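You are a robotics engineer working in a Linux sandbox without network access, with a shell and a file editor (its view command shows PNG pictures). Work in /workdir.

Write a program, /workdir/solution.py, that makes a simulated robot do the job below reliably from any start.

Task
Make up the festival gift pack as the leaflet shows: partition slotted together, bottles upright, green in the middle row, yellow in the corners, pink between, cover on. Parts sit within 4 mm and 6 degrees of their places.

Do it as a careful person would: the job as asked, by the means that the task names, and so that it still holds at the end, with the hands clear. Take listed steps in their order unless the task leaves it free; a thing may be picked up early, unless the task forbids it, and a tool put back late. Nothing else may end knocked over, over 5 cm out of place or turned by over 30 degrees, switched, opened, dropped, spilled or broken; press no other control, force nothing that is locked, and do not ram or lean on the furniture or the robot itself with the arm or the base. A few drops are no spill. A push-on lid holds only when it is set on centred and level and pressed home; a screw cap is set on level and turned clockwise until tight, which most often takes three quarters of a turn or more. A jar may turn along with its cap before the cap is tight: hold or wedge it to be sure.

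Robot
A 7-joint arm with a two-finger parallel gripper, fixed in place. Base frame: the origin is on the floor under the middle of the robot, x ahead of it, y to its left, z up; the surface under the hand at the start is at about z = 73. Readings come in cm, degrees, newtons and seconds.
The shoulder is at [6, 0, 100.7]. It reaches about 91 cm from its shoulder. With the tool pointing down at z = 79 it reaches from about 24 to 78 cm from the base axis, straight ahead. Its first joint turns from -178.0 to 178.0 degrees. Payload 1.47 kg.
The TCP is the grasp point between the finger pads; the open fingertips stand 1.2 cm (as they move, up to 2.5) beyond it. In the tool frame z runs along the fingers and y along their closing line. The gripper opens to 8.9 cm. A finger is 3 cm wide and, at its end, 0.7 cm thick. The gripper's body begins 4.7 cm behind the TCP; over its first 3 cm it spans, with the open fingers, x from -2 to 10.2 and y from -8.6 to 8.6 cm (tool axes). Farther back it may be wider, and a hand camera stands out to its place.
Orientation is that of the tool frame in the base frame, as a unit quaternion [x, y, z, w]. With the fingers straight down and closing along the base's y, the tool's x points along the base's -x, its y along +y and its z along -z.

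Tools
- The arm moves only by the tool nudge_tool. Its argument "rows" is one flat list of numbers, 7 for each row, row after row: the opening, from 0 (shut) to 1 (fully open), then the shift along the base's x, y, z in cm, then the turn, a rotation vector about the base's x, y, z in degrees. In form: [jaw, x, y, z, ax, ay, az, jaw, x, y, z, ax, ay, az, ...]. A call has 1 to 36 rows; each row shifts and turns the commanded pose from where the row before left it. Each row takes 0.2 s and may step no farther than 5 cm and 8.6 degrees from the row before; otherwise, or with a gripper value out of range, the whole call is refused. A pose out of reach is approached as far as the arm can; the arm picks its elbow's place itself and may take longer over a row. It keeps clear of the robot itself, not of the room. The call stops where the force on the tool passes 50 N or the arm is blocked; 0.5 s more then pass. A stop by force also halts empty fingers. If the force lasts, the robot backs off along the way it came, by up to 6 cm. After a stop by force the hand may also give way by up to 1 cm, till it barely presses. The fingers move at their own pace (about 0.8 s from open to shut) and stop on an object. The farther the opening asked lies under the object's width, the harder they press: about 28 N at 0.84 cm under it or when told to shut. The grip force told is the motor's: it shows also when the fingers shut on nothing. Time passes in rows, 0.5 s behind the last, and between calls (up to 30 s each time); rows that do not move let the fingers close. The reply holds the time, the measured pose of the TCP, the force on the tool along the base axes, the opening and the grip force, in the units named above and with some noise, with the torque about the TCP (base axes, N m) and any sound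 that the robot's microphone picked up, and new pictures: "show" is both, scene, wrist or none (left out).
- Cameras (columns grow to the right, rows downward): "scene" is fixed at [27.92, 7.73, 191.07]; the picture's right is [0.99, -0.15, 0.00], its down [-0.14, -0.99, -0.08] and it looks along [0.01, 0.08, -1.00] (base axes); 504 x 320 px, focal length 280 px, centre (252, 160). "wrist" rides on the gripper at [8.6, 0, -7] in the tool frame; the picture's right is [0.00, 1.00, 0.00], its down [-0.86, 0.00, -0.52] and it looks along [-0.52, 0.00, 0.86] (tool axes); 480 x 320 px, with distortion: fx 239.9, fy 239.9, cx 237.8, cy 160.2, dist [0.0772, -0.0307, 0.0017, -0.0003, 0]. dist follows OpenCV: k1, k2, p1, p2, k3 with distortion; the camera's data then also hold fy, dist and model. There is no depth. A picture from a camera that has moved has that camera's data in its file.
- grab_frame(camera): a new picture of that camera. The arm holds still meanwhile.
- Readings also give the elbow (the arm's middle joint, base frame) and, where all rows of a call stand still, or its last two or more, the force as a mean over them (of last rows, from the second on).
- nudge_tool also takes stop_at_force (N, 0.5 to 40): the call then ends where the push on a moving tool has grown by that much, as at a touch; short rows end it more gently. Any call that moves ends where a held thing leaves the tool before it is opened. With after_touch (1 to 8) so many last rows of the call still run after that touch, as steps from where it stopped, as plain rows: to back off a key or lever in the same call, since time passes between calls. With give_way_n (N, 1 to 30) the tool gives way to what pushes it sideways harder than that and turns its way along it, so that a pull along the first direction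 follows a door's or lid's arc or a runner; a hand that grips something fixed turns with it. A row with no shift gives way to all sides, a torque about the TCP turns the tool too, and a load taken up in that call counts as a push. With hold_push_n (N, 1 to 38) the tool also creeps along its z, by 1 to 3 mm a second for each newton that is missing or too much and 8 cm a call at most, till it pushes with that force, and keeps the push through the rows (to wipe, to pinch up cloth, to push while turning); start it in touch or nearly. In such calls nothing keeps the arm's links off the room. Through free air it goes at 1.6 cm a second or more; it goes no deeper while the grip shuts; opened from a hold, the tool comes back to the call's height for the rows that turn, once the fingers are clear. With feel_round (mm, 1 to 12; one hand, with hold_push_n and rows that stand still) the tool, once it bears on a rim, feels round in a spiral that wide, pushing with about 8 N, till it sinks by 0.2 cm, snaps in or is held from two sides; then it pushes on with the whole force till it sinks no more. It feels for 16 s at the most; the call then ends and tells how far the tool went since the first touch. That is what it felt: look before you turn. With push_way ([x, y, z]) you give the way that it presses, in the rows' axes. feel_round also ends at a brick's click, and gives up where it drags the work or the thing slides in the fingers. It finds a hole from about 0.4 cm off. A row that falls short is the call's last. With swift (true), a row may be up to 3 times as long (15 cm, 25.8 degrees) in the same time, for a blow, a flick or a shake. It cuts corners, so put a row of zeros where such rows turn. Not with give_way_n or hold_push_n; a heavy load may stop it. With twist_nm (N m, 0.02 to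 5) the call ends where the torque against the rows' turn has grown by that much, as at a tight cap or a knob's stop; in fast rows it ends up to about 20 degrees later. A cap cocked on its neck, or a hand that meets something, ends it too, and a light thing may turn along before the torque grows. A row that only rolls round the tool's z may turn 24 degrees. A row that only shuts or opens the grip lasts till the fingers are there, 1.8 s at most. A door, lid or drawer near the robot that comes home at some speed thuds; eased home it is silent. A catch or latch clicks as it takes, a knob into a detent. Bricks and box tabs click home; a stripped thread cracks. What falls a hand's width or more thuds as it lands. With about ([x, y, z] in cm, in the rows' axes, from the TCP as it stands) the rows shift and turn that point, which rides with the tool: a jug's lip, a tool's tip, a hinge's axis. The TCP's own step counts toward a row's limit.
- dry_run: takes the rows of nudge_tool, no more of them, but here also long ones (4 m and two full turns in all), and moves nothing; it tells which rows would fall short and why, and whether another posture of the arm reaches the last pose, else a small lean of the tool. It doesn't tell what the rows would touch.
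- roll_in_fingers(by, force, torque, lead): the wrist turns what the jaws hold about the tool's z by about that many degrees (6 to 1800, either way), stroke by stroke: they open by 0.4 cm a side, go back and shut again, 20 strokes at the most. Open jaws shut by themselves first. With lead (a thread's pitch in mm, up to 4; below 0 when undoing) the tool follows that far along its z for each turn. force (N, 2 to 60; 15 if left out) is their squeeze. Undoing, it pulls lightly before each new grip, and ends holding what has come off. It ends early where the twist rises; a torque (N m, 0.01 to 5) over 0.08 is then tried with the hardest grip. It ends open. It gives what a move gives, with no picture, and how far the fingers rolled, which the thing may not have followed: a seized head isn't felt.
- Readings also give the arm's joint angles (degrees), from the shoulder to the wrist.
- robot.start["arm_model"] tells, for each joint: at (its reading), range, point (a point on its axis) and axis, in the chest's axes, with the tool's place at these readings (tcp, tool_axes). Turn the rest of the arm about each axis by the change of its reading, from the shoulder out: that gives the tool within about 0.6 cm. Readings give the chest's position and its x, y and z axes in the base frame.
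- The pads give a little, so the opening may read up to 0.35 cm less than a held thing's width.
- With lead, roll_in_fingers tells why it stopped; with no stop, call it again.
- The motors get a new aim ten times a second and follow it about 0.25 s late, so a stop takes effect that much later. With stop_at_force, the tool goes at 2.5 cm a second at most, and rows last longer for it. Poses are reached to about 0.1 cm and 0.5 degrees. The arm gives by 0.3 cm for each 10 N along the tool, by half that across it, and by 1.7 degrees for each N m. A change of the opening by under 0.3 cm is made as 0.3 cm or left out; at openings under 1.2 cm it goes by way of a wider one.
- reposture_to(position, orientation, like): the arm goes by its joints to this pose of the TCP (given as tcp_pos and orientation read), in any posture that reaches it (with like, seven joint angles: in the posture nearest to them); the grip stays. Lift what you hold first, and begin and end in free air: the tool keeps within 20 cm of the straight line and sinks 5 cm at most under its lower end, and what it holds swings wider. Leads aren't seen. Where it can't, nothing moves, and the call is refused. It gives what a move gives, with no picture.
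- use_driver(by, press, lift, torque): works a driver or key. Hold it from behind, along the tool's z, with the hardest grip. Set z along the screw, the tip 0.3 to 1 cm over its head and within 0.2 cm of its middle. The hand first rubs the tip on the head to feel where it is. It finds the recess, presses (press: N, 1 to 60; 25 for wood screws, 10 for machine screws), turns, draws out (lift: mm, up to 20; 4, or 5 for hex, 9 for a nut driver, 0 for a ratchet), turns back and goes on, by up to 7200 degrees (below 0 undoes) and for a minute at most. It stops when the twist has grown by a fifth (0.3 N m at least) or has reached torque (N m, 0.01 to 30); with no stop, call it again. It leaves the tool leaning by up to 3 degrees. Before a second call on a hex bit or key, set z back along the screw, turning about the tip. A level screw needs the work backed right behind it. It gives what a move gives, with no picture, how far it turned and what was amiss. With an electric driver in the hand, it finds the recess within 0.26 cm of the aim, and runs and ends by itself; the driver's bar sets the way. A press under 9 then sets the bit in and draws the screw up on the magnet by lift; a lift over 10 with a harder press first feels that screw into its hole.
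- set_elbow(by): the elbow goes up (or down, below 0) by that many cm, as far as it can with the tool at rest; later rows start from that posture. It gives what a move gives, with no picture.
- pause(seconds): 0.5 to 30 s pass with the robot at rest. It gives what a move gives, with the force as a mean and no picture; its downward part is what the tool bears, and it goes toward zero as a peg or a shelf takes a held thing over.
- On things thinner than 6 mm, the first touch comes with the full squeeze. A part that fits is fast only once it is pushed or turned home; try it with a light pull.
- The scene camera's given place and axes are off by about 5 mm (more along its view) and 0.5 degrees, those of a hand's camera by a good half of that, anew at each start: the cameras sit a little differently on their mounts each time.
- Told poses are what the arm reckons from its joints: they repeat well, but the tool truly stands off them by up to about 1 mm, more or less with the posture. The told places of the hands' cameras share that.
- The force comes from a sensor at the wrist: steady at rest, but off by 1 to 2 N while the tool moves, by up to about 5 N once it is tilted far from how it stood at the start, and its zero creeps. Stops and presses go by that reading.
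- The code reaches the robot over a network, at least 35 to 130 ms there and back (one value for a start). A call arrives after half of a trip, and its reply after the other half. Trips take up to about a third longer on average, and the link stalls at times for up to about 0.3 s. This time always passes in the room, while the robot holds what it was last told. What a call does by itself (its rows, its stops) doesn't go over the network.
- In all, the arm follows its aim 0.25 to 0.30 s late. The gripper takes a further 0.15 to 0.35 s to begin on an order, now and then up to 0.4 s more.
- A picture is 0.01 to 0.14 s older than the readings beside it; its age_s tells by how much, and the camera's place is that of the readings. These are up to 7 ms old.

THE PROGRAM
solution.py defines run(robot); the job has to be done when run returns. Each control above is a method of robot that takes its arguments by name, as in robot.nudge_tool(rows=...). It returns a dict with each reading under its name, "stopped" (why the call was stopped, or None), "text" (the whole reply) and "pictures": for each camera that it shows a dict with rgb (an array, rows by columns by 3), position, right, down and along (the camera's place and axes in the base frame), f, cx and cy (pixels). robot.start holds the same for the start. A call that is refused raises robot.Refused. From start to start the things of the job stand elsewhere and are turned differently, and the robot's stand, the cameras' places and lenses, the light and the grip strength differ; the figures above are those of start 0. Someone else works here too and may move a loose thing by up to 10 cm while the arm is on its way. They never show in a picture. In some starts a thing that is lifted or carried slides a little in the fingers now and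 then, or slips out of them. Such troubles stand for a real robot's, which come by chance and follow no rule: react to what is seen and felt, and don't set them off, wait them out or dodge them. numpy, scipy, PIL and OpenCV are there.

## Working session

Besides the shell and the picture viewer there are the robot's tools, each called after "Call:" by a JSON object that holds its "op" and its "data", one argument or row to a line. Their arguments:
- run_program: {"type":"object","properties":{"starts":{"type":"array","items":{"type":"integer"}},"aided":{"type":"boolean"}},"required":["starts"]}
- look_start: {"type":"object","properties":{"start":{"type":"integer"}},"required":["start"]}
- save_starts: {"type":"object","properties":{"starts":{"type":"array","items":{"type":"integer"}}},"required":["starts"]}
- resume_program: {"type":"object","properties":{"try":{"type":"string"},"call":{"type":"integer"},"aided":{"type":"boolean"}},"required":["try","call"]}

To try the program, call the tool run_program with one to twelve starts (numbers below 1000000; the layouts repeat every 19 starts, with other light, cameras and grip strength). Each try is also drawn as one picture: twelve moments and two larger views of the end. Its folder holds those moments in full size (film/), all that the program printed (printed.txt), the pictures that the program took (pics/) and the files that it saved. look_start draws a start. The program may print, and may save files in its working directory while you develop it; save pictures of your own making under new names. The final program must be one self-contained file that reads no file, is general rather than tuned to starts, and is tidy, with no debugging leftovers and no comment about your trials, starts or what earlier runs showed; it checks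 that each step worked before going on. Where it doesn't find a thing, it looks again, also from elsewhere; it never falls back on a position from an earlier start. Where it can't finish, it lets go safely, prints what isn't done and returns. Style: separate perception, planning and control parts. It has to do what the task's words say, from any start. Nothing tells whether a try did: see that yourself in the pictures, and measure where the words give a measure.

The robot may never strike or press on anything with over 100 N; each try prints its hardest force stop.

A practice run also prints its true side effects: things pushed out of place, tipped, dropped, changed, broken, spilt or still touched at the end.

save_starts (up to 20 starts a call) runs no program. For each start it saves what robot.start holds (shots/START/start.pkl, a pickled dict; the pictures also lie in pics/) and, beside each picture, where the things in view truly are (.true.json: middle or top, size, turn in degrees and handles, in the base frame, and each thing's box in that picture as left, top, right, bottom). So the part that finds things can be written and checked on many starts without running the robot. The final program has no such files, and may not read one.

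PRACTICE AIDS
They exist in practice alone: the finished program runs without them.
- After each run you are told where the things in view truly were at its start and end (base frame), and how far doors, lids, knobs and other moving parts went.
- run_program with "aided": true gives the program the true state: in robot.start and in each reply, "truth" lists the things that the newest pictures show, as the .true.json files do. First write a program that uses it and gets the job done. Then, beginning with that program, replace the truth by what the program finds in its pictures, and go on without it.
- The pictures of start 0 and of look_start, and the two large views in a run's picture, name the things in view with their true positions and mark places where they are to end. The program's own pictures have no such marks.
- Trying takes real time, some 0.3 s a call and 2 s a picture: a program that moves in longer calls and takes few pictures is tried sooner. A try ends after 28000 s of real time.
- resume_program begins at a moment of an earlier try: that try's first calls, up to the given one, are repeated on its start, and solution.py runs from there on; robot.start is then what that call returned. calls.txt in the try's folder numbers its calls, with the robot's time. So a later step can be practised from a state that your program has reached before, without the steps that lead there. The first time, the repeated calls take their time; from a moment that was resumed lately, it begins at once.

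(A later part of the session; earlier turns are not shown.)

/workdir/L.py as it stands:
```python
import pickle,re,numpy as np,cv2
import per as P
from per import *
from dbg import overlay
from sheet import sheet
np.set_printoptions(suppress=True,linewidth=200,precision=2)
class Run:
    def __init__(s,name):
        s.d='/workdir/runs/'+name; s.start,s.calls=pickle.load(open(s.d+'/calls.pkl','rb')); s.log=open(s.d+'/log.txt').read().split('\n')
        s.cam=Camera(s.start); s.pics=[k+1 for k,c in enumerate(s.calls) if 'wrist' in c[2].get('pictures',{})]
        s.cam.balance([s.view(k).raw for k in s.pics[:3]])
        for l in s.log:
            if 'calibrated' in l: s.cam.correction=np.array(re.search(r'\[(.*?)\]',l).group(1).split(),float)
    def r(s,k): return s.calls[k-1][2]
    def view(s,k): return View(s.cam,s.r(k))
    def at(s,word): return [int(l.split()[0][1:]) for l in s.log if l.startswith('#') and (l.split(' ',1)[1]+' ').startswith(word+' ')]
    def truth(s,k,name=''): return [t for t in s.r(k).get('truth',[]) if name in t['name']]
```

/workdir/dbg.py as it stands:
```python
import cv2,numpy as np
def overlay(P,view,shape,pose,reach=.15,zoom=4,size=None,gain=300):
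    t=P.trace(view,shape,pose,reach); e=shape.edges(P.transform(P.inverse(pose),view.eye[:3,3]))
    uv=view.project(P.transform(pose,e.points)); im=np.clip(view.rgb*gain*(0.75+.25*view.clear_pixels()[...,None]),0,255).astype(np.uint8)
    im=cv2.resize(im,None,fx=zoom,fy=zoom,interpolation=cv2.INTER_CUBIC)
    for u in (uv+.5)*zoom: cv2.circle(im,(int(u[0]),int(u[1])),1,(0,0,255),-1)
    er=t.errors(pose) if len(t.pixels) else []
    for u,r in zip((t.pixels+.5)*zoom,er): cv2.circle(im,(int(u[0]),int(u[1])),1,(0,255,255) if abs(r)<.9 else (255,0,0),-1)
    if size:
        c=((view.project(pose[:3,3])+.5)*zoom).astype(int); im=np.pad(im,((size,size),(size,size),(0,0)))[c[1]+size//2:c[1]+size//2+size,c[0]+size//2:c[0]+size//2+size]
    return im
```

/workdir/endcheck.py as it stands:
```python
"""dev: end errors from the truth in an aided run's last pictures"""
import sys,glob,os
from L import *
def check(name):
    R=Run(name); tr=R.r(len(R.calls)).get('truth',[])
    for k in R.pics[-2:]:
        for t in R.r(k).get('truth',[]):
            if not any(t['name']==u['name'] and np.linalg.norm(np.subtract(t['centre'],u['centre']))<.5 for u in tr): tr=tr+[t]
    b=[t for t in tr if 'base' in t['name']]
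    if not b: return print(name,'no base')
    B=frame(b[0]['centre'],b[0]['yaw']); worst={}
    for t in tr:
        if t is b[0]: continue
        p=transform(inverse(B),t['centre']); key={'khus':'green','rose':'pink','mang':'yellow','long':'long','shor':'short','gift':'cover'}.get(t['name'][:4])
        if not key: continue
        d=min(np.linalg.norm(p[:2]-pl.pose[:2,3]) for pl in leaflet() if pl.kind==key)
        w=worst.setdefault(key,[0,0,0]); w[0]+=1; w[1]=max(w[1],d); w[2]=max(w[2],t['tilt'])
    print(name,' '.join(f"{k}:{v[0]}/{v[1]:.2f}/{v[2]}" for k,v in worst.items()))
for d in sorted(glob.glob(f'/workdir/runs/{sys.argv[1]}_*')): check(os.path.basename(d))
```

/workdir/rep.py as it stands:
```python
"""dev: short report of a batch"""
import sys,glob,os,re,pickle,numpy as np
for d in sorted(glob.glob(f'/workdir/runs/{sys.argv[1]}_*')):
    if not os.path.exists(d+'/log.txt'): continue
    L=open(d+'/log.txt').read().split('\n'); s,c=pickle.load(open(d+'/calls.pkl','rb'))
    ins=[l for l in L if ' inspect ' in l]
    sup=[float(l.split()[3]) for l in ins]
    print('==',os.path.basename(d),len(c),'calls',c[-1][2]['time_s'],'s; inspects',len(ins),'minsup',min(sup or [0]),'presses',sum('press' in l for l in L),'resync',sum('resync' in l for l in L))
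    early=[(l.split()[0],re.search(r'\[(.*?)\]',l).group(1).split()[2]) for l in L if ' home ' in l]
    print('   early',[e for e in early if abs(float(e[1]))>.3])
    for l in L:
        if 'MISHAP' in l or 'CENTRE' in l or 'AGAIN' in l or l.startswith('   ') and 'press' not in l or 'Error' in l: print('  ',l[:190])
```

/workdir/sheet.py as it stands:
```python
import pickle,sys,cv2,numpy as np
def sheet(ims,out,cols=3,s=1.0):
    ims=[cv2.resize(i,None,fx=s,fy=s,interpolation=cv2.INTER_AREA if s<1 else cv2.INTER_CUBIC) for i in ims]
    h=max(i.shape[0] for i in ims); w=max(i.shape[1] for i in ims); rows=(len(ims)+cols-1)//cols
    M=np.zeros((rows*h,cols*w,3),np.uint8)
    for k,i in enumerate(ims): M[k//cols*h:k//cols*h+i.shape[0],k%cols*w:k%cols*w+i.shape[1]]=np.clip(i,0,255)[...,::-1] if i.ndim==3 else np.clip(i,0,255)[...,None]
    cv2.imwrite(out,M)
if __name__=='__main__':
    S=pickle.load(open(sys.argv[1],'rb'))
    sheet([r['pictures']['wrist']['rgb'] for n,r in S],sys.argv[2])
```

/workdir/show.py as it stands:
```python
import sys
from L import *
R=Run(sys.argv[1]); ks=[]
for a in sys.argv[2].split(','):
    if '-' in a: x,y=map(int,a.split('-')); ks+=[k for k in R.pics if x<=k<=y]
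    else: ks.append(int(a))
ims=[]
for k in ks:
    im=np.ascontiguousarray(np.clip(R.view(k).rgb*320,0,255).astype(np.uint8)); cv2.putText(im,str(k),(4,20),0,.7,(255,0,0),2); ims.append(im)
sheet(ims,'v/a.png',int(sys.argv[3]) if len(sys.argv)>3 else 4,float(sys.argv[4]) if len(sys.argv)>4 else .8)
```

```bash
cd /workdir && python rep.py 018; python endcheck.py 018; cat t30.py; grep -n -B12 -A12 "MISHAP" runs/018_start23/log.txt | cut -c1-260 | head -80
```

```text
== 018_start20 304 calls 787.8 s; inspects 6 minsup 0.99 presses 0 resync 0
   early []
== 018_start21 505 calls 1215.6 s; inspects 6 minsup 1.0 presses 2 resync 3
   early [('#101', '0.47'), ('#482', '0.46')]
   #161 CENTRE [ 0.05 -0.27 -0.03]
   #235 MISHAP the bottle is no longer where it was
   #250 MISHAP the bottle is no longer where it was
   #265 MISHAP the bottle is no longer where it was
      #358 t=862.0 [41.22, 6.45, 98.23] gap 3.01 stop=stopped in row 11: the force on the tool passed its limit at ['stops so far: 1, the hardest at 59 N']
   #358 MISHAP the arm was stopped: stopped in row 11: the force on the tool passed its limit at 59 N (the readings are from after the stop); the commanded pose is now the measured one
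      #359 t=863.1 [41.18, 6.37, 101.07] gap 3.01 stop= ['stops so far: 1, the hardest at 59 N']
      #360 t=868.5 [33.84, -33.7, 101.0] gap 3.01 stop= ['stops so far: 1, the hardest at 59 N']
      #361 t=869.5 [33.85, -33.68, 101.09] gap 3.01 stop= ['stops so far: 1, the hardest at 59 N']
      #362 t=877.3 [33.86, -33.73, 87.08] gap 3.01 stop= ['stops so far: 1, the hardest at 59 N']
      #363 t=878.1 [33.87, -33.74, 86.63] gap 3.01 stop= ['stops so far: 1, the hardest at 59 N']
      #364 t=879.9 [33.87, -33.74, 86.64] gap 3.81 stop= ['stops so far: 1, the hardest at 59 N']
      #365 t=881.8 [33.83, -33.69, 98.11] gap 3.81 stop= ['stops so far: 1, the hardest at 59 N']
      #366 t=883.7 [43.79, -1.0, 99.92] gap 3.81 stop= ['stops so far: 1, the hardest at 59 N']
      #367 t=885.9 [43.75, -1.04, 99.91] gap 8.9 stop= ['stops so far: 1, the hardest at 59 N']
      #368 t=887.7 [33.78, -1.75, 99.9] gap 8.9 stop= ['stops so far: 1, the hardest at 59 N']
      #369 t=889.3 [44.21, -5.68, 103.85] gap 8.9 stop= ['stops so far: 1, the hardest at 59 N']
      #370 t=890.5 [44.25, -5.68, 103.87] gap 8.9 stop= ['stops so far: 1, the hardest at 59 N']
      #371 t=892.7 [33.67, 2.77, 103.9] gap 8.9 stop= ['stops so far: 1, the hardest at 59 N']
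      #372 t=894.7 [40.81, -26.22, 112.93] gap 8.9 stop= ['stops so far: 1, the hardest at 59 N']
      #373 t=895.9 [40.82, -26.21, 112.93] gap 8.9 stop= ['stops so far: 1, the hardest at 59 N']
      #374 t=897.5 [44.9, -20.93, 114.89] gap 8.9 stop= ['stops so far: 1, the hardest at 59 N']
      #375 t=899.5 [36.9, -31.56, 114.9] gap 8.9 stop= ['stops so far: 1, the hardest at 59 N']
      #376 t=902.7 [33.84, -21.09, 120.89] gap 8.9 stop= ['stops so far: 1, the hardest at 59 N']
      #377 t=906.0 [49.93, -15.02, 124.85] gap 8.9 stop= ['stops so far: 1, the hardest at 59 N']
      #378 t=909.4 [48.45, -31.82, 124.93] gap 8.9 stop= ['stops so far: 1, the hardest at 59 N']
      #379 t=912.7 [32.6, -38.01, 124.86] gap 8.9 stop= ['stops so far: 1, the hardest at 59 N']
      #380 t=915.1 [30.28, -29.19, 97.99] gap 8.9 stop= ['stops so far: 1, the hardest at 59 N']
      #381 t=916.8 [30.3, -29.23, 97.71] gap 3.84 stop= ['stops so far: 1, the hardest at 59 N']
      #382 t=918.6 [33.43, -33.07, 90.59] gap 3.84 stop= ['stops so far: 1, the hardest at 59 N']
      #383 t=921.2 [33.45, -33.12, 86.81] gap 3.84 stop= ['stops so far: 1, the hardest at 59 N']
      #384 t=923.6 [33.45, -33.12, 86.83] gap 2.88 stop= ['stops so far: 1, the hardest at 59 N']
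      #385 t=926.9 [33.49, -33.07, 101.02] gap 2.88 stop= ['stops so far: 1, the hardest at 59 N']
      #386 t=932.3 [39.88, 6.27, 100.99] gap 2.88 stop= ['stops so far: 1, the hardest at 59 N']
      #387 t=934.7 [48.35, -1.23, 100.97] gap 2.88 stop= ['stops so far: 1, the hardest at 59 N']
      #388 t=937.5 [41.04, 6.42, 98.15] gap 3.01 stop=stopped in row 11: the force on the tool passed its limit at ['stops so far: 2, the hardest at 60 N']
   #388 MISHAP the arm was stopped: stopped in row 11: the force on the tool passed its limit at 60 N (the readings are from after the stop); the commanded pose is now the measured one
      #389 t=938.6 [41.04, 6.42, 101.17] gap 3.01 stop= ['stops so far: 2, the hardest at 60 N']
      #390 t=944.0 [33.52, -33.1, 101.18] gap 3.01 stop= ['stops so far: 2, the hardest at 60 N']
      #391 t=945.0 [33.51, -33.08, 101.13] gap 3.01 stop= ['stops so far: 2, the hardest at 60 N']
      #392 t=952.8 [33.38, -33.05, 87.05] gap 3.01 stop= ['stops so far: 2, the hardest at 60 N']
      #393 t=953.6 [33.45, -33.09, 86.74] gap 3.01 stop= ['stops so far: 2, the hardest at 60 N']
      #394 t=955.1 [33.51, -33.1, 86.73] gap 3.84 stop= ['stops so far: 2, the hardest at 60 N']
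      #395 t=957.1 [33.47, -33.09, 98.09] gap 3.84 stop= ['stops so far: 2, the hardest at 60 N']
      #396 t=958.8 [43.69, -1.05, 99.91] gap 3.84 stop= ['stops so far: 2, the hardest at 60 N']
      #397 t=960.6 [43.72, -1.08, 99.91] gap 8.83 stop= ['stops so far: 2, the hardest at 60 N']
      #398 t=962.4 [33.77, -1.68, 99.93] gap 8.83 stop= ['stops so far: 2, the hardest at 60 N']
      #399 t=964.0 [44.28, -5.66, 103.9] gap 8.83 stop= ['stops so far: 2, the hardest at 60 N']
      #400 t=965.2 [44.22, -5.67, 103.93] gap 8.83 stop= ['stops so far: 2, the hardest at 60 N']
      #401 t=967.4 [33.65, 2.78, 103.87] gap 8.83 stop= ['stops so far: 2, the hardest at 60 N']
      #402 t=969.4 [40.8, -26.23, 112.92] gap 8.83 stop= ['stops so far: 2, the hardest at 60 N']
      #403 t=970.6 [40.8, -26.24, 112.9] gap 8.83 stop= ['stops so far: 2, the hardest at 60 N']
      #404 t=972.1 [44.88, -20.95, 114.86] gap 8.83 stop= ['stops so far: 2, the hardest at 60 N']
      #405 t=974.1 [36.93, -31.6, 114.9] gap 8.83 stop= ['stops so far: 2, the hardest at 60 N']
      #406 t=977.4 [33.87, -21.05, 120.88] gap 8.83 stop= ['stops so far: 2, the hardest at 60 N']
      #407 t=980.6 [49.91, -15.04, 124.84] gap 8.83 stop= ['stops so far: 2, the hardest at 60 N']
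      #408 t=983.9 [48.46, -31.85, 124.88] gap 8.83 stop= ['stops so far: 2, the hardest at 60 N']
      #409 t=987.1 [32.66, -37.99, 124.89] gap 8.83 stop= ['stops so far: 2, the hardest at 60 N']
      #410 t=989.6 [29.91, -28.6, 98.04] gap 8.83 stop= ['stops so far: 2, the hardest at 60 N']
      #411 t=991.3 [29.94, -28.61, 97.67] gap 3.81 stop= ['stops so far: 2, the hardest at 60 N']
      #412 t=993.1 [33.08, -32.42, 90.56] gap 3.81 stop= ['stops so far: 2, the hardest at 60 N']
      #413 t=995.7 [33.13, -32.48, 86.81] gap 3.81 stop= ['stops so far: 2, the hardest at 60 N']
      #414 t=997.9 [33.13, -32.49, 86.91] gap 2.88 stop= ['stops so far: 2, the hardest at 60 N']
      #415 t=1001.3 [33.11, -32.45, 101.06] gap 2.82 stop= ['stops so far: 2, the hardest at 60 N']
      #416 t=1006.5 [39.88, 6.28, 101.03] gap 2.82 stop= ['stops so far: 2, the hardest at 60 N']
      #417 t=1009.0 [48.23, -1.23, 101.09] gap 2.85 stop= ['stops so far: 2, the hardest at 60 N']
      #418 t=1011.8 [40.97, 6.39, 98.24] gap 3.01 stop=stopped in row 11: the force on the tool passed its limit at ['stops so far: 3, the hardest at 60 N']
   #418 MISHAP the arm was stopped: stopped in row 11: the force on the tool passed its limit at 60 N (the readings are from after the stop); the commanded pose is now the measured one
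      #419 t=1013.0 [40.97, 6.46, 101.19] gap 3.01 stop= ['stops so far: 3, the hardest at 60 N']
      #420 t=1018.2 [33.16, -32.44, 101.21] gap 3.01 stop= ['stops so far: 3, the hardest at 60 N']
      #421 t=1019.2 [33.17, -32.41, 101.21] gap 3.01 stop= ['stops so far: 3, the hardest at 60 N']
      #422 t=1027.0 [33.15, -32.39, 87.16] gap 3.01 stop= ['stops so far: 3, the hardest at 60 N']
      #423 t=1027.7 [33.15, -32.39, 86.69] gap 3.01 stop= ['stops so far: 3, the hardest at 60 N']
      #424 t=1029.5 [33.14, -32.39, 86.69] gap 3.81 stop= ['stops so far: 3, the hardest at 60 N']
      #425 t=1031.5 [33.2, -32.43, 98.26] gap 3.84 stop= ['stops so far: 3, the hardest at 60 N']
      #426 t=1033.4 [43.76, -1.01, 99.95] gap 3.81 stop= ['stops so far: 3, the hardest at 60 N']
      #427 t=1035.5 [43.78, -1.01, 99.94] gap 8.9 stop= ['stops so far: 3, the hardest at 60 N']
      #428 t=1037.3 [33.76, -1.71, 99.87] gap 8.9 stop= ['stops so far: 3, the hardest at 60 N']
      #429 t=1038.9 [44.24, -5.69, 103.92] gap 8.9 stop= ['stops so far: 3, the hardest at 60 N']
      #430 t=1040.1 [44.22, -5.66, 103.89] gap 8.9 stop= ['stops so far: 3, the hardest at 60 N']
      #431 t=1042.3 [33.72, 2.77, 103.83] gap 8.9 stop= ['stops so far: 3, the hardest at 60 N']
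      #432 t=1044.2 [40.8, -26.28, 112.91] gap 8.9 stop= ['stops so far: 3, the hardest at 60 N']
      #433 t=1045.4 [40.81, -26.18, 112.89] gap 8.9 stop= ['stops so far: 3, the hardest at 60 N']
      #434 t=1047.0 [44.9, -20.96, 114.88] gap 8.9 stop= ['stops so far: 3, the hardest at 60 N']
      #435 t=1049.0 [36.91, -31.61, 114.91] gap 8.9 stop= ['stops so far: 3, the hardest at 60 N']
      #436 t=1052.1 [33.81, -21.09, 120.85] gap 8.9 stop= ['stops so far: 3, the hardest at 60 N']
      #437 t=1055.3 [49.93, -15.01, 124.88] gap 8.9 stop= ['stops so far: 3, the hardest at 60 N']
      #438 t=1058.5 [48.43, -31.85, 124.87] gap 8.9 stop= ['stops so far: 3, the hardest at 60 N']
      #439 t=1061.2 [29.53, -27.9, 98.02] gap 8.9 stop= ['stops so far: 3, the hardest at 60 N']
      #440 t=1062.8 [29.54, -27.89, 97.68] gap 3.78 stop= ['stops so far: 3, the hardest at 60 N']
      #441 t=1064.6 [32.84, -31.75, 90.6] gap 3.78 stop= ['stops so far: 3, the hardest at 60 N']
      #442 t=1067.3 [32.79, -31.71, 86.89] gap 3.78 stop= ['stops so far: 3, the hardest at 60 N']
      #443 t=1069.7 [32.79, -31.71, 86.91] gap 2.82 stop= ['stops so far: 3, the hardest at 60 N']
      #444 t=1073.0 [32.76, -31.74, 101.09] gap 2.82 stop= ['stops so far: 3, the hardest at 60 N']
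      #445 t=1078.2 [39.86, 6.19, 101.07] gap 2.82 stop= ['stops so far: 3, the hardest at 60 N']
      #446 t=1080.6 [48.29, -1.22, 101.07] gap 2.82 stop= ['stops so far: 3, the hardest at 60 N']
      #447 t=1083.4 [41.06, 6.35, 98.32] gap 2.91 stop=stopped in row 11: the force on the tool passed its limit at ['stops so far: 4, the hardest at 60 N']
   #447 MISHAP the arm was stopped: stopped in row 11: the force on the tool passed its limit at 58 N (the readings are from after the stop); the commanded pose is now the measured one
      #448 t=1084.6 [41.05, 6.33, 101.01] gap 2.91 stop= ['stops so far: 4, the hardest at 60 N']
      #449 t=1089.5 [32.8, -31.74, 100.99] gap 2.91 stop= ['stops so far: 4, the hardest at 60 N']
      #450 t=1090.5 [32.82, -31.71, 101.0] gap 2.91 stop= ['stops so far: 4, the hardest at 60 N']
      #451 t=1098.3 [32.79, -31.71, 86.95] gap 2.91 stop= ['stops so far: 4, the hardest at 60 N']
      #452 t=1099.1 [32.8, -31.73, 86.6] gap 2.91 stop= ['stops so far: 4, the hardest at 60 N']
      #453 t=1100.9 [32.81, -31.72, 86.58] gap 3.84 stop= ['stops so far: 4, the hardest at 60 N']
      #454 t=1102.9 [32.8, -31.74, 98.19] gap 3.84 stop= ['stops so far: 4, the hardest at 60 N']
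      #455 t=1104.6 [43.7, -1.02, 99.98] gap 3.84 stop= ['stops so far: 4, the hardest at 60 N']
      #456 t=1106.8 [43.76, -1.05, 99.92] gap 8.9 stop= ['stops so far: 4, the hardest at 60 N']
      #457 t=1108.6 [33.79, -1.73, 99.88] gap 8.9 stop= ['stops so far: 4, the hardest at 60 N']
      #458 t=1110.2 [44.27, -5.71, 103.93] gap 8.9 stop= ['stops so far: 4, the hardest at 60 N']
      #459 t=1111.4 [44.22, -5.66, 103.93] gap 8.9 stop= ['stops so far: 4, the hardest at 60 N']
      #460 t=1113.6 [33.69, 2.78, 103.94] gap 8.9 stop= ['stops so far: 4, the hardest at 60 N']
      #461 t=1116.2 [40.87, -26.11, 112.9] gap 8.9 stop= ['stops so far: 4, the hardest at 60 N']
      #462 t=1118.2 [40.79, -26.24, 112.89] gap 8.9 stop= ['stops so far: 4, the hardest at 60 N']
      #463 t=1119.8 [44.89, -20.96, 114.91] gap 8.9 stop= ['stops so far: 4, the hardest at 60 N']
      #464 t=1121.8 [36.89, -31.58, 114.89] gap 8.9 stop= ['stops so far: 4, the hardest at 60 N']
      #465 t=1124.9 [33.84, -21.06, 120.89] gap 8.9 stop= ['stops so far: 4, the hardest at 60 N']
      #466 t=1127.4 [45.18, -9.68, 98.08] gap 8.9 stop= ['stops so far: 4, the hardest at 60 N']
      #467 t=1129.1 [45.19, -9.73, 97.67] gap 3.81 stop= ['stops so far: 4, the hardest at 60 N']
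      #468 t=1130.8 [50.08, -10.96, 90.58] gap 3.81 stop= ['stops so far: 4, the hardest at 60 N']
   #468 MISHAP the bottle is no longer where it was
      #469 t=1132.5 [50.05, -10.93, 98.08] gap 3.81 stop= ['stops so far: 4, the hardest at 60 N']
      #470 t=1134.0 [43.64, -1.01, 99.9] gap 3.81 stop= ['stops so far: 4, the hardest at 60 N']
      #471 t=1136.0 [43.68, -1.04, 99.92] gap 8.9 stop= ['stops so far: 4, the hardest at 60 N']
      #472 t=1137.8 [33.76, -1.72, 99.92] gap 8.9 stop= ['stops so far: 4, the hardest at 60 N']
      #473 t=1139.9 [29.14, -27.28, 98.1] gap 8.9 stop= ['stops so far: 4, the hardest at 60 N']
      #474 t=1141.6 [29.13, -27.31, 97.75] gap 3.81 stop= ['stops so far: 4, the hardest at 60 N']
      #475 t=1143.4 [32.39, -31.08, 90.62] gap 3.81 stop= ['stops so far: 4, the hardest at 60 N']
      #476 t=1146.0 [32.42, -31.11, 86.82] gap 3.78 stop= ['stops so far: 4, the hardest at 60 N']
      #477 t=1148.4 [32.42, -31.1, 86.83] gap 2.82 stop= ['stops so far: 4, the hardest at 60 N']
      #478 t=1151.8 [32.42, -31.11, 101.0] gap 2.82 stop= ['stops so far: 4, the hardest at 60 N']
      #479 t=1155.1 [41.23, -9.62, 100.94] gap 2.85 stop= ['stops so far: 4, the hardest at 60 N']
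      #480 t=1157.2 [41.13, -9.59, 94.39] gap 2.85 stop= ['stops so far: 4, the hardest at 60 N']
      #481 t=1162.6 [41.21, -9.65, 87.24] gap 2.85 stop=stopped in row 24: the force on the tool changed by as much  ['stops so far: 4, the hardest at 60 N']
      #482 t=1164.0 [41.23, -9.66, 87.25] gap 2.85 stop=stopped in row 4: the force on the tool changed by as much a ['stops so far: 4, the hardest at 60 N']
      #483 t=1165.8 [41.23, -9.66, 87.25] gap 3.81 stop= ['stops so far: 4, the hardest at 60 N']
      #484 t=1167.5 [41.18, -9.62, 98.05] gap 3.81 stop= ['stops so far: 4, the hardest at 60 N']
      #485 t=1169.0 [43.75, -1.09, 99.96] gap 3.81 stop= ['stops so far: 4, the hardest at 60 N']
      #486 t=1170.7 [43.75, -1.06, 99.93] gap 8.9 stop= ['stops so far: 4, the hardest at 60 N']
      #487 t=1172.5 [33.77, -1.74, 99.84] gap 8.9 stop= ['stops so far: 4, the hardest at 60 N']
      #488 t=1174.2 [44.24, -5.72, 103.82] gap 8.9 stop= ['stops so far: 4, the hardest at 60 N']
      #489 t=1175.4 [44.19, -5.69, 103.85] gap 8.9 stop= ['stops so far: 4, the hardest at 60 N']
      #490 t=1177.6 [33.71, 2.73, 103.94] gap 8.9 stop= ['stops so far: 4, the hardest at 60 N']
      #491 t=1180.1 [51.68, 30.04, 98.48] gap 8.9 stop= ['stops so far: 4, the hardest at 60 N']
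      #492 t=1181.3 [51.68, 30.06, 98.49] gap 8.9 stop= ['stops so far: 4, the hardest at 60 N']
      #493 t=1183.9 [53.49, 32.06, 90.39] gap 5.95 stop= ['stops so far: 4, the hardest at 60 N']
      #494 t=1186.9 [53.42, 32.21, 85.78] gap 5.95 stop= ['stops so far: 4, the hardest at 60 N']
      #495 t=1189.3 [53.44, 32.16, 85.78] gap 3.55 stop= ['stops so far: 4, the hardest at 60 N']
      #496 t=1193.2 [42.32, 24.62, 99.98] gap 3.55 stop= ['stops so far: 4, the hardest at 60 N']
      #497 t=1196.8 [45.8, -1.18, 99.95] gap 3.55 stop= ['stops so far: 4, the hardest at 60 N']
      #498 t=1198.3 [45.79, -1.16, 99.74] gap 3.55 stop= ['stops so far: 4, the hardest at 60 N']
      #499 t=1205.7 [45.83, -1.18, 89.96] gap 3.55 stop=stopped in row 33: the force on the tool changed by as much  ['stops so far: 4, the hardest at 60 N']
      #500 t=1207.1 [45.82, -1.18, 89.96] gap 3.55 stop=stopped in row 4: the force on the tool changed by as much a ['stops so far: 4, the hardest at 60 N']
      #501 t=1209.1 [45.82, -1.18, 89.96] gap 6.02 stop= ['stops so far: 4, the hardest at 60 N']
      #502 t=1210.6 [45.73, -1.14, 98.06] gap 6.02 stop= ['stops so far: 4, the hardest at 60 N']
      #503 t=1212.0 [43.71, -1.0, 100.73] gap 6.02 stop= ['stops so far: 4, the hardest at 60 N']
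      #504 t=1213.8 [43.75, -1.11, 100.69] gap 8.9 stop= ['stops so far: 4, the hardest at 60 N']
      #505 t=1215.6 [33.77, -1.74, 100.71] gap 8.9 stop= ['stops so far: 4, the hardest at 60 N']
== 018_start22 304 calls 762.3 s; inspects 6 minsup 0.99 presses 1 resync 1
   early []
== 018_start23 315 calls 803.0 s; inspects 5 minsup 0.96 presses 0 resync 3
   early []
   #273 MISHAP the arm fell short of its aim
   #298 MISHAP the arm fell short of its aim
== 018_start24 360 calls 898.9 s; inspects 6 minsup 0.99 presses 0 resync 0
   early [('#193', '0.6'), ('#325', '0.6')]
      #141 t=356.9 [61.57, 38.82, 94.08] gap 0.0 stop=stopped in row 7: the held thing left the tool; the commande []
   #141 MISHAP the part slipped out of the fingers
      #237 t=590.8 [58.38, 9.96, 91.55] gap 0.0 stop=stopped in row 5: the held thing left the tool; the commande []
   #237 MISHAP the part slipped out of the fingers
      #255 t=629.5 [58.38, 9.96, 91.98] gap 0.0 stop=stopped in row 5: the held thing left the tool; the commande []
   #255 MISHAP the part slipped out of the fingers
== 018_start25 316 calls 797.4 s; inspects 6 minsup 0.99 presses 3 resync 1
   early []
   #293 CENTRE [ 0.08 -0.2   0.01]
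018_start20 cover:1/0.14/0 long:2/0.10/0 short:3/0.10/0 yellow:3/0.21/0 pink:2/0.08/0 green:4/0.14/0
018_start21 cover:1/0.10/0 long:2/0.06/0 short:3/0.13/0 yellow:3/0.23/0 pink:2/0.09/0 green:4/0.08/0
018_start22 cover:1/0.00/0 long:2/0.08/0 short:3/0.08/0 yellow:3/0.15/0 pink:2/0.23/0 green:4/0.11/0
018_start23 cover:1/29.21/0 long:2/0.04/0 short:3/0.08/0 yellow:3/6.27/0 pink:2/0.12/0 green:4/0.18/0
018_start24 cover:1/0.14/0 long:2/0.10/0 short:3/0.19/0 yellow:3/0.15/0 pink:2/0.22/0 green:4/0.15/0
018_start25 cover:1/0.00/0 long:2/0.06/0 short:3/0.16/0 yellow:3/0.24/0 pink:2/0.07/0 green:4/0.15/0
from L import *
import sys
R=Run(sys.argv[1])
for k in range(int(sys.argv[2]),int(sys.argv[3])+1):
    n,a,r=R.calls[k-1]
    rows=np.array(a.get('rows',[])).reshape(-1,7)
    print(k,n,len(rows),rows[:,1:4].sum(0) if len(rows) else '',{x:y for x,y in a.items() if x not in('rows','position','orientation','like')},r['time_s'],r['tcp_pos'],'F',r['wrist_force'],r.get('mean force'),'T',r['torque'],'gap',r['finger_gap'],r['gripper_force'],(r['stopped'] or '')[:100])
148-#254 base [[30.25 38.85 79.13] yaw 35.2 tilt 0.0 sup 0.63 n 224 sd [0.01 0.01 0.   0.   0.   0.06]]
149-#254 cells 9 9 ((2 [-0.1   0.05  0.06]) (3 [-0.    0.04  0.05]) (0 [-0.13  0.04  0.  ]) (1 [0.14 0.03 0.06]) (7 [0.01 0.07 0.04]) (4 [ 0.02 -0.01  0.01]) (5 [ 0.12 -0.    0.03]) (6 [-0.03  0.08 -0.01]) (8 [-0.01 -0.04  0.06]))
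150-#257 base [[30.24 38.84 79.13] yaw 35.3 tilt 0.0 sup 0.74 n 256 sd [0.01 0.01 0.   0.   0.   0.06]]
151-#257 cells 8 9 ((1 [0.12 0.02 0.11]) (2 [-0.1   0.04  0.09]) (0 [-0.14  0.02  0.1 ]) (6 [-0.04  0.07  0.07]) (7 [0.   0.05 0.06]) (4 [ 0.04 -0.02  0.07]) (5 [ 0.11 -0.02  0.08]) (8 [-0.01 -0.04  0.05]))
152-#261 bottles ((yellow [53.74 -0.36 86.15]) (yellow [58.09  5.89 86.34]))
153-#262 bottles ((yellow [53.74 -0.36 86.15]) (yellow [58.09  5.89 86.34]))
154-#263 bottles ((yellow [53.74 -0.36 86.15]) (yellow [58.09  5.89 86.34]))
155-#264 bottles ((yellow [53.74 -0.36 86.15]) (yellow [58.09  5.89 86.34]))
156-#265 bottles ((yellow [53.74 -0.36 86.15]) (yellow [58.09  5.89 86.34]))
157-#268 cap 0 [[58.12  5.96 86.33] yaw -0.0 tilt 0.0 sup 0.88 n 112 sd [0.01 0.01 0.02 0.   0.   0.  ]]
158-#270 gripped 2.88 [0.02 0.02 0.53]
159-#272 base [[30.23 38.86 79.13] yaw 35.2 tilt 0.0 sup 0.92 n 138 sd [0.01 0.01 0.   0.   0.   0.07]]
160:#273 MISHAP the arm fell short of its aim
161-#279 base [[30.24 38.82 79.13] yaw 35.3 tilt 0.0 sup 0.70 n 237 sd [0.01 0.01 0.   0.   0.   0.06]]
162-#279 cells 9 9 ((3 [-0.    0.03  0.05]) (2 [-0.1   0.05  0.06]) (0 [-0.14  0.03  0.04]) (1 [0.15 0.03 0.06]) (7 [0.02 0.06 0.03]) (6 [-0.02  0.08 -0.  ]) (4 [ 0.04 -0.01  0.02]) (5 [ 0.13 -0.01  0.04]) (8 [ 0.01 -0.04  0.08]))
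163-#282 base [[30.24 38.83 79.13] yaw 35.3 tilt 0.0 sup 0.73 n 259 sd [0.01 0.01 0.   0.   0.   0.06]]
164-#282 cells 8 9 ((1 [0.12 0.02 0.1 ]) (2 [-0.1   0.05  0.05]) (0 [-0.14  0.02  0.08]) (6 [-0.04  0.08  0.06]) (7 [0.01 0.06 0.04]) (4 [ 0.05 -0.02  0.04]) (5 [ 0.12 -0.01  0.05]) (8 [-0.   -0.04  0.04]))
165-#286 bottles ((yellow [53.73 -0.37 86.12]))
166-#287 bottles ((yellow [53.73 -0.37 86.12]))
167-#288 bottles ((yellow [53.73 -0.37 86.12]))
168-#289 bottles ((yellow [53.73 -0.37 86.12]))
169-#290 bottles ((yellow [53.73 -0.37 86.12]))
170-#293 cap 0 [[53.77 -0.3  86.32] yaw -0.0 tilt 0.0 sup 0.89 n 113 sd [0.01 0.01 0.02 0.   0.   0.  ]]
171-#295 gripped 2.75 [ 0.01 -0.    0.54]
172-#297 base [[30.22 38.87 79.13] yaw 35.2 tilt 0.0 sup 0.86 n 132 sd [0.01 0.01 0.   0.   0.   0.07]]
173:#298 MISHAP the arm fell short of its aim
174-#299 resync 2.75
175-#304 base [[30.26 38.81 79.13] yaw 35.2 tilt 0.0 sup 0.72 n 236 sd [0.01 0.01 0.   0.   0.   0.06]]
176-#304 cells 9 9 ((3 [-0.03  0.03  0.08]) (2 [-0.09  0.05  0.11]) (0 [-0.14  0.03  0.07]) (1 [0.13 0.03 0.1 ]) (7 [0.01 0.07 0.06]) (6 [-0.03  0.09  0.05]) (4 [ 0.03 -0.01  0.03]) (5 [ 0.13 -0.    0.04]) (8 [ 0.   -0.04  0.08]))
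177-#307 base [[30.25 38.81 79.13] yaw 35.2 tilt 0.0 sup 0.70 n 254 sd [0.01 0.01 0.   0.   0.   0.06]]
178-#307 cells 8 9 ((2 [-0.11  0.05  0.04]) (1 [0.13 0.03 0.08]) (0 [-0.13  0.03  0.05]) (6 [-0.03  0.08  0.01]) (7 [0.02 0.06 0.03]) (4 [ 0.05 -0.01  0.03]) (5 [ 0.12 -0.01  0.05]) (8 [-0.01 -0.02  0.02]))
179-#311 bottles ()
180-#312 bottles ()
181-#313 bottles ((pink [37.53 34.11 86.15]))
182-#314 bottles ((pink [37.53 34.11 86.15]))
183-#315 bottles ((pink [37.53 34.11 86.15]) (green [92.59 -3.89 85.02]))
```

View /workdir/runs/018_start23/film.png

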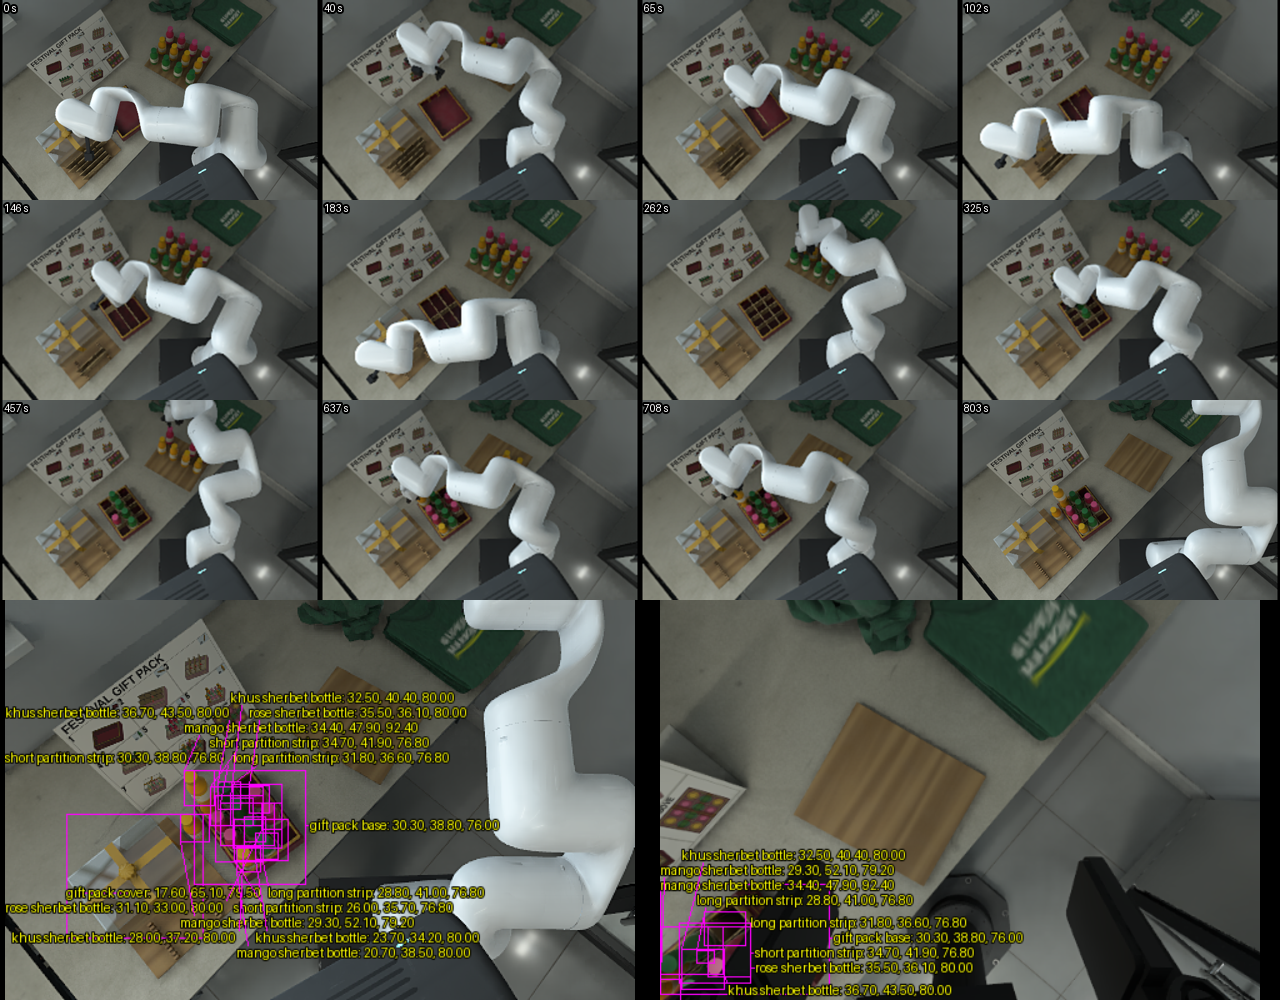

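```bash
cd /workdir && python t30.py 018_start23 266 279 | cut -c1-250; python - <<'E'
from L import *
R=Run('018_start23')
for k in (271,272,273,274,275,276,297,298,299,300): 
    r=R.r(k); print(k,r['joint angles'],r['elbow'], [l for l in r['text'].split('\n') if l.split(':')[0] not in ('time_s','tcp_pos','orientation','wrist_force','torque','finger_gap','gripper_force','joint angles','elbow','chest position','chest axes','mean force')])
print(np.array(R.calls[272][1]['rows']).reshape(-1,7))
E
grep -v "^   #" runs/018_start21/log.txt | sed -n '/#217/,/#300/p' | cut -c1-330
```

```text
266 reposture_to 0  {} 685.3 [53.07, 5.35, 98.11] F [0.2, 0.1, -0.6] None T [0.02, 0.06, -0.02] gap 8.88 0.0 
267 nudge_tool 3 [ 0.    0.   -0.24] {'show': 'wrist'} 687.1 [53.09, 5.3, 97.86] F [0.6, -0.4, -0.4] [0.6, -0.37, -0.37] T [0.07, 0.11, -0.01] gap 3.84 0.1 
268 nudge_tool 6 [ 4.97  0.56 -7.1 ] {'show': 'wrist'} 688.9 [58.13, 5.9, 90.75] F [0.6, -0.1, -0.4] [0.87, -0.1, -0.53] T [0.04, 0.11, -0.02] gap 3.84 0.0 
269 nudge_tool 10 [ 0.03  0.07 -3.91] {'stop_at_force': 5.0} 691.6 [58.1, 5.99, 86.87] F [0.6, -0.1, -0.6] None T [0.03, 0.11, -0.02] gap 3.84 0.2 
270 nudge_tool 6 [0. 0. 0.] {} 694.0 [58.09, 5.98, 86.86] F [0.6, -0.1, -0.5] [0.6, -0.12, -0.52] T [0.05, 0.11, -0.02] gap 2.88 28.2 
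271 nudge_tool 14 [ 0.   0.  14.2] {} 697.4 [58.07, 5.95, 101.08] F [0.4, -0.3, -2.0] [0.44, -0.31, -1.96] T [0.06, 0.07, -0.02] gap 2.88 27.9 
272 nudge_tool 26 [-24.46  41.78  -0.02] {'show': 'wrist'} 703.2 [33.64, 47.71, 101.09] F [0.8, 0.0, -1.8] [0.72, -0.07, -1.87] T [0.02, 0.12, -0.02] gap 2.88 28.1 
273 nudge_tool 7 [ 0.01  0.02 -6.6 ] {'show': 'wrist'} 705.3 [34.03, 48.52, 98.13] F [0.2, -2.0, 44.4] [0.05, -1.82, 45.5] T [0.02, 0.18, -0.05] gap 3.04 27.7 
274 nudge_tool 3 [0.   0.   2.95] {} 706.5 [33.79, 47.94, 98.17] F [1.4, -0.4, 7.9] None T [0.0, -0.03, -0.04] gap 3.09 27.8 
275 nudge_tool 36 [  0.     0.   -14.17] {'stop_at_force': 4.0} 707.6 [33.75, 47.86, 98.19] F [1.0, -0.2, 0.8] None T [-0.03, 0.03, -0.03] gap 3.09 27.8 stopped in row 3: the force on the tool changed by as much as was asked; the commanded pose now l
276 nudge_tool 4 [0. 0. 0.] {} 709.5 [33.64, 47.76, 98.09] F [0.8, -0.3, -0.2] [0.79, -0.28, 0.05] T [0.06, 0.13, -0.03] gap 3.8 0.0 
277 reposture_to 0  {} 711.4 [23.6, 36.56, 99.97] F [0.7, -0.4, 0.1] None T [0.07, 0.11, 0.03] gap 3.8 0.0 
278 nudge_tool 3 [-0.  0.  0.] {'show': 'wrist'} 713.4 [23.6, 36.58, 99.96] F [0.7, -0.3, 0.3] [0.71, -0.35, 0.22] T [0.06, 0.11, 0.02] gap 8.88 0.1 
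279 nudge_tool 6 [ 5.15 -7.74  0.  ] {'show': 'wrist'} 715.2 [28.7, 28.8, 99.99] F [0.8, -0.4, 0.0] [0.91, -0.55, 0.07] T [0.07, 0.12, 0.03] gap 8.88 0.0 
271 [7.2, 9.1, -0.7, 98.6, 0.1, 72.3, 0.2] [15.7, 1.19, 128.8] ["joints allow a turn about the tool's z of: [170.0, -170.0]"]
272 [38.6, 16.0, 25.0, 91.1, -7.1, 74.6, 4.9] [14.5, 9.59, 127.6] ["joints allow a turn about the tool's z of: [170.0, -210.0]"]
273 [38.6, 16.3, 24.9, 96.3, -8.2, 66.3, 5.9] [14.6, 9.72, 127.5] ["joints allow a turn about the tool's z of: [170.0, -210.0]"]
274 [38.6, 16.6, 24.8, 95.3, -7.9, 69.2, 5.6] [14.69, 9.8, 127.4] ["joints allow a turn about the tool's z of: [170.0, -210.0]"]
275 [38.4, 16.4, 24.9, 95.5, -7.5, 69.2, 5.3] [14.69, 9.7, 127.49] ["joints allow a turn about the tool's z of: [170.0, -210.0]", "stopped in row 3: the force on the tool changed by as much as was asked; the commanded pose now lies on the row's line, as far along as the tool got"]
276 [38.4, 16.8, 24.9, 95.0, -7.4, 70.0, 5.2] [14.81, 9.8, 127.4] ["joints allow a turn about the tool's z of: [170.0, -210.0]"]
297 [34.7, 16.2, 29.5, 91.5, -8.2, 74.2, 5.8] [14.9, 9.31, 127.6] ["joints allow a turn about the tool's z of: [170.0, -210.0]"]
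298 [34.7, 16.6, 29.3, 96.4, -9.2, 66.3, 6.5] [14.99, 9.39, 127.49] ["joints allow a turn about the tool's z of: [170.0, -210.0]"]
299 [34.7, 17.0, 29.3, 95.3, -8.9, 69.0, 6.1] [15.2, 9.49, 127.4] ["joints allow a turn about the tool's z of: [170.0, -210.0]"]
300 [34.7, 16.9, 29.2, 95.3, -8.8, 69.0, 6.1] [15.11, 9.5, 127.38] ["joints allow a turn about the tool's z of: [170.0, -210.0]", "stopped in row 3: the force on the tool changed by as much as was asked; the commanded pose now lies on the row's line, as far along as the tool got"]
[[ 0.    0.01  0.02  0.    0.    0.   -0.09]
 [ 0.   -0.    0.   -1.03  0.    0.   -0.  ]
 [ 0.    0.    0.   -2.27  0.    0.    0.  ]
 [ 0.    0.    0.   -2.27  0.    0.    0.  ]
 [ 0.    0.    0.   -1.03  0.    0.    0.  ]
 [ 0.    0.    0.    0.    0.    0.    0.  ]
 [ 0.    0.    0.    0.    0.    0.    0.  ]]
#217 base [[45.86 -1.23 79.05] yaw -85.6 tilt 0.0 sup 0.83 n 369 sd [0.01 0.01 0.   0.   0.   0.05]]
#217 cells 5 5 ((3 [-0.01  0.02  0.07]) (1 [-0.12  0.02  0.09]) (0 [ 0.03  0.01 -0.  ]) (4 [-0.02 -0.05 -0.01]) (5 [ 0.01 -0.03  0.02]))
#220 cap 0 [[ 50.44 -39.75  86.29] yaw -0.0 tilt 0.0 sup 0.91 n 112 sd [0.01 0.01 0.02 0.   0.   0.  ]]
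#222 gripped 2.88 [ 0.02 -0.06  0.55]
#224 base [[45.8  -1.2  79.05] yaw -85.6 tilt 0.0 sup 0.83 n 80 sd [0.01 0.02 0.   0.   0.   0.11]]
#225 over [-0.1  -0.01  0.04] 28.31
#225 base [[45.82 -1.22 79.05] yaw -85.7 tilt 0.0 sup 0.92 n 82 sd [0.01 0.01 0.   0.   0.   0.07]]
#226 down [0.02 0.01 0.01]
#227 home True [-0.    0.    0.01]
#232 base [[45.85 -1.23 79.05] yaw -85.6 tilt 0.0 sup 0.81 n 314 sd [0.01 0.01 0.   0.   0.   0.04]]
#232 cells 6 6 ((3 [-0.03  0.02  0.14]) (1 [-0.12  0.02  0.09]) (2 [-0.    0.06  0.  ]) (0 [0.04 0.01 0.03]) (6 [-0.07 -0.05 -0.03]) (4 [-0.02 -0.06  0.04]))
#235 cap 0 [[ 34.27 -42.97  87.54] yaw -0.0 tilt 0.0 sup 0.23 n 34 sd [0.02 0.02 0.04 0.   0.   0.  ]]
#235 MISHAP the bottle is no longer where it was
#239 base [[45.85 -1.24 79.05] yaw -85.6 tilt 0.0 sup 0.82 n 309 sd [0.01 0.01 0.   0.   0.   0.04]]
#239 cells 6 7 ((3 [-0.03  0.02  0.13]) (1 [-0.13  0.02  0.1 ]) (2 [-0.    0.07 -0.  ]) (0 [0.03 0.01 0.03]) (6 [-0.08 -0.04 -0.02]) (4 [-0.   -0.07  0.08]))
#242 base [[45.84 -1.22 79.05] yaw -85.6 tilt 0.0 sup 0.88 n 340 sd [0.01 0.01 0.   0.   0.   0.05]]
#242 cells 6 7 ((3 [-0.02  0.02  0.09]) (1 [-0.12  0.02  0.09]) (0 [0.03 0.01 0.03]) (6 [-0.07 -0.04 -0.04]) (4 [-0.01 -0.06  0.02]) (5 [ 0.   -0.04  0.05]))
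#246 bottles ((yellow [ 56.2  -29.02  86.26]) (yellow [ 33.97 -33.65  86.37]) (yellow [ 48.76 -30.55  86.49]) (yellow [ 41.43 -31.92  86.91]))
#247 bottles ((yellow [ 56.2  -29.02  86.26]) (yellow [ 33.97 -33.65  86.37]) (yellow [ 48.76 -30.55  86.49]) (yellow [ 41.43 -31.92  86.91]) (pink [ 33.98 -42.9   86.43]) (pink [50.01 -6.11 86.31]))
#250 cap 0 [[50.04 -6.03 85.89] yaw -0.0 tilt 0.0 sup 0.39 n 48 sd [0.02 0.01 0.04 0.   0.   0.  ]]
#250 MISHAP the bottle is no longer where it was
#254 base [[45.84 -1.24 79.05] yaw -85.6 tilt 0.0 sup 0.81 n 305 sd [0.01 0.01 0.   0.   0.   0.04]]
#254 cells 6 7 ((3 [0.02 0.03 0.06]) (2 [-0.02  0.08 -0.04]) (1 [-0.12  0.02  0.07]) (0 [ 0.03  0.02 -0.02]) (6 [-0.07 -0.05 -0.06]) (4 [-0.02 -0.04 -0.  ]))
#257 base [[45.84 -1.23 79.05] yaw -85.6 tilt 0.0 sup 0.86 n 337 sd [0.01 0.01 0.   0.   0.   0.05]]
#257 cells 6 7 ((1 [-0.12  0.02  0.09]) (3 [-0.02  0.02  0.11]) (0 [0.03 0.01 0.03]) (6 [-0.08 -0.05 -0.03]) (4 [-0.02 -0.05  0.02]) (5 [ 0.01 -0.03  0.05]))
#261 bottles ((pink [ 34.18 -42.61  87.02]) (yellow [ 56.2  -29.02  86.23]) (yellow [ 33.89 -33.7   86.13]) (yellow [ 48.75 -30.56  86.41]))
#262 bottles ((pink [ 34.18 -42.61  87.02]) (yellow [ 56.2  -29.02  86.23]) (yellow [ 33.89 -33.7   86.13]) (yellow [ 48.75 -30.56  86.41]) (yellow [ 41.33 -32.14  86.34]))
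#265 cap 0 [[ 34.2  -42.65  87.38] yaw -0.0 tilt 0.0 sup 0.23 n 32 sd [0.02 0.03 0.05 0.   0.   0.  ]]
#265 MISHAP the bottle is no longer where it was
#269 resync 0.16
#269 base [[45.84 -1.23 79.05] yaw -85.6 tilt 0.0 sup 0.81 n 308 sd [0.01 0.01 0.   0.   0.   0.04]]
#269 cells 6 7 ((3 [-0.03  0.01  0.15]) (1 [-0.12  0.01  0.13]) (2 [0.02 0.06 0.04]) (0 [0.05 0.01 0.06]) (6 [-0.06 -0.04  0.02]) (4 [ 0.   -0.08  0.07]))
#272 base [[45.86 -1.23 79.05] yaw -85.6 tilt 0.0 sup 0.89 n 344 sd [0.01 0.01 0.   0.   0.   0.05]]
#272 cells 6 7 ((1 [-0.12  0.01  0.1 ]) (3 [-0.02  0.02  0.1 ]) (0 [0.04 0.   0.03]) (6 [-0.07 -0.04 -0.01]) (4 [-0.01 -0.06  0.03]) (5 [ 0.   -0.04  0.06]))
#276 bottles ((yellow [ 56.2  -29.01  86.25]) (yellow [ 33.94 -33.67  86.26]) (yellow [ 48.76 -30.53  86.44]) (yellow [ 41.45 -31.89  86.95]))
#277 bottles ((yellow [ 56.2  -29.01  86.25]) (yellow [ 33.94 -33.67  86.26]) (yellow [ 48.76 -30.53  86.44]) (yellow [ 41.45 -31.89  86.95]) (pink [ 34.05 -42.8   86.67]))
#280 cap 0 [[ 33.95 -43.04  86.29] yaw -0.0 tilt 0.0 sup 0.92 n 114 sd [0.01 0.01 0.02 0.   0.   0.  ]]
#282 gripped 2.88 [0.06 0.01 0.55]
#284 base [[45.8  -1.22 79.05] yaw -85.6 tilt 0.0 sup 0.77 n 70 sd [0.01 0.02 0.   0.   0.   0.1 ]]
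#285 over [-0.06  0.02  0.04] 27.88
#285 base [[45.83 -1.22 79.05] yaw -85.6 tilt 0.0 sup 0.92 n 65 sd [0.01 0.01 0.   0.   0.   0.08]]
#286 down [ 0.02 -0.01  0.04]
#287 home True [ 0.05 -0.01  0.04]
#292 base [[45.84 -1.23 79.05] yaw -85.6 tilt 0.0 sup 0.81 n 298 sd [0.01 0.01 0.   0.   0.   0.05]]
#292 cells 7 7 ((3 [0.03 0.04 0.03]) (1 [-0.1   0.03  0.01]) (2 [-0.03  0.08 -0.09]) (0 [ 0.03  0.03 -0.07]) (6 [-0.08 -0.04 -0.12]) (7 [ 0.03 -0.   -0.08]) (4 [-0.02 -0.02 -0.04]))
#295 cap 0 [[ 48.78 -30.48  86.29] yaw -0.0 tilt 0.0 sup 0.90 n 108 sd [0.01 0.01 0.02 0.   0.   0.  ]]
#297 gripped 2.88 [ 0.   -0.02  0.57]
#299 base [[45.79 -1.21 79.05] yaw -85.6 tilt 0.0 sup 1.00 n 140 sd [0.01 0.01 0.   0.   0.   0.06]]
#300 over [-0.02 -0.02 -0.01] 19.82
```

```bash
cd /workdir && python show.py 018_start21 231,232,234,235,244,245,246,247 3 1.0; grep "bottles" runs/018_start21/log.txt | head -3 | cut -c1-600
```

```text
#111 bottles ((green [ 39.69 -24.26  86.22]) (green [ 32.24 -25.86  86.21]) (green [ 54.57 -21.17  86.27]) (green [ 47.13 -22.7   86.26]) (pink [ 42.99 -39.87  86.4 ]) (pink [ 50.41 -39.76  86.3 ]) (pink [ 57.86 -36.81  86.29]) (pink [ 34.16 -42.65  86.97]) (yellow [ 56.2  -29.03  86.23]) (yellow [ 48.78 -30.56  86.33]) (yellow [ 33.89 -33.68  86.14]) (yellow [ 41.42 -31.99  86.8 ]))
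#246 bottles ((yellow [ 56.2  -29.02  86.26]) (yellow [ 33.97 -33.65  86.37]) (yellow [ 48.76 -30.55  86.49]) (yellow [ 41.43 -31.92  86.91]))
#247 bottles ((yellow [ 56.2  -29.02  86.26]) (yellow [ 33.97 -33.65  86.37]) (yellow [ 48.76 -30.55  86.49]) (yellow [ 41.43 -31.92  86.91]) (pink [ 33.98 -42.9   86.43]) (pink [50.01 -6.11 86.31]))
```

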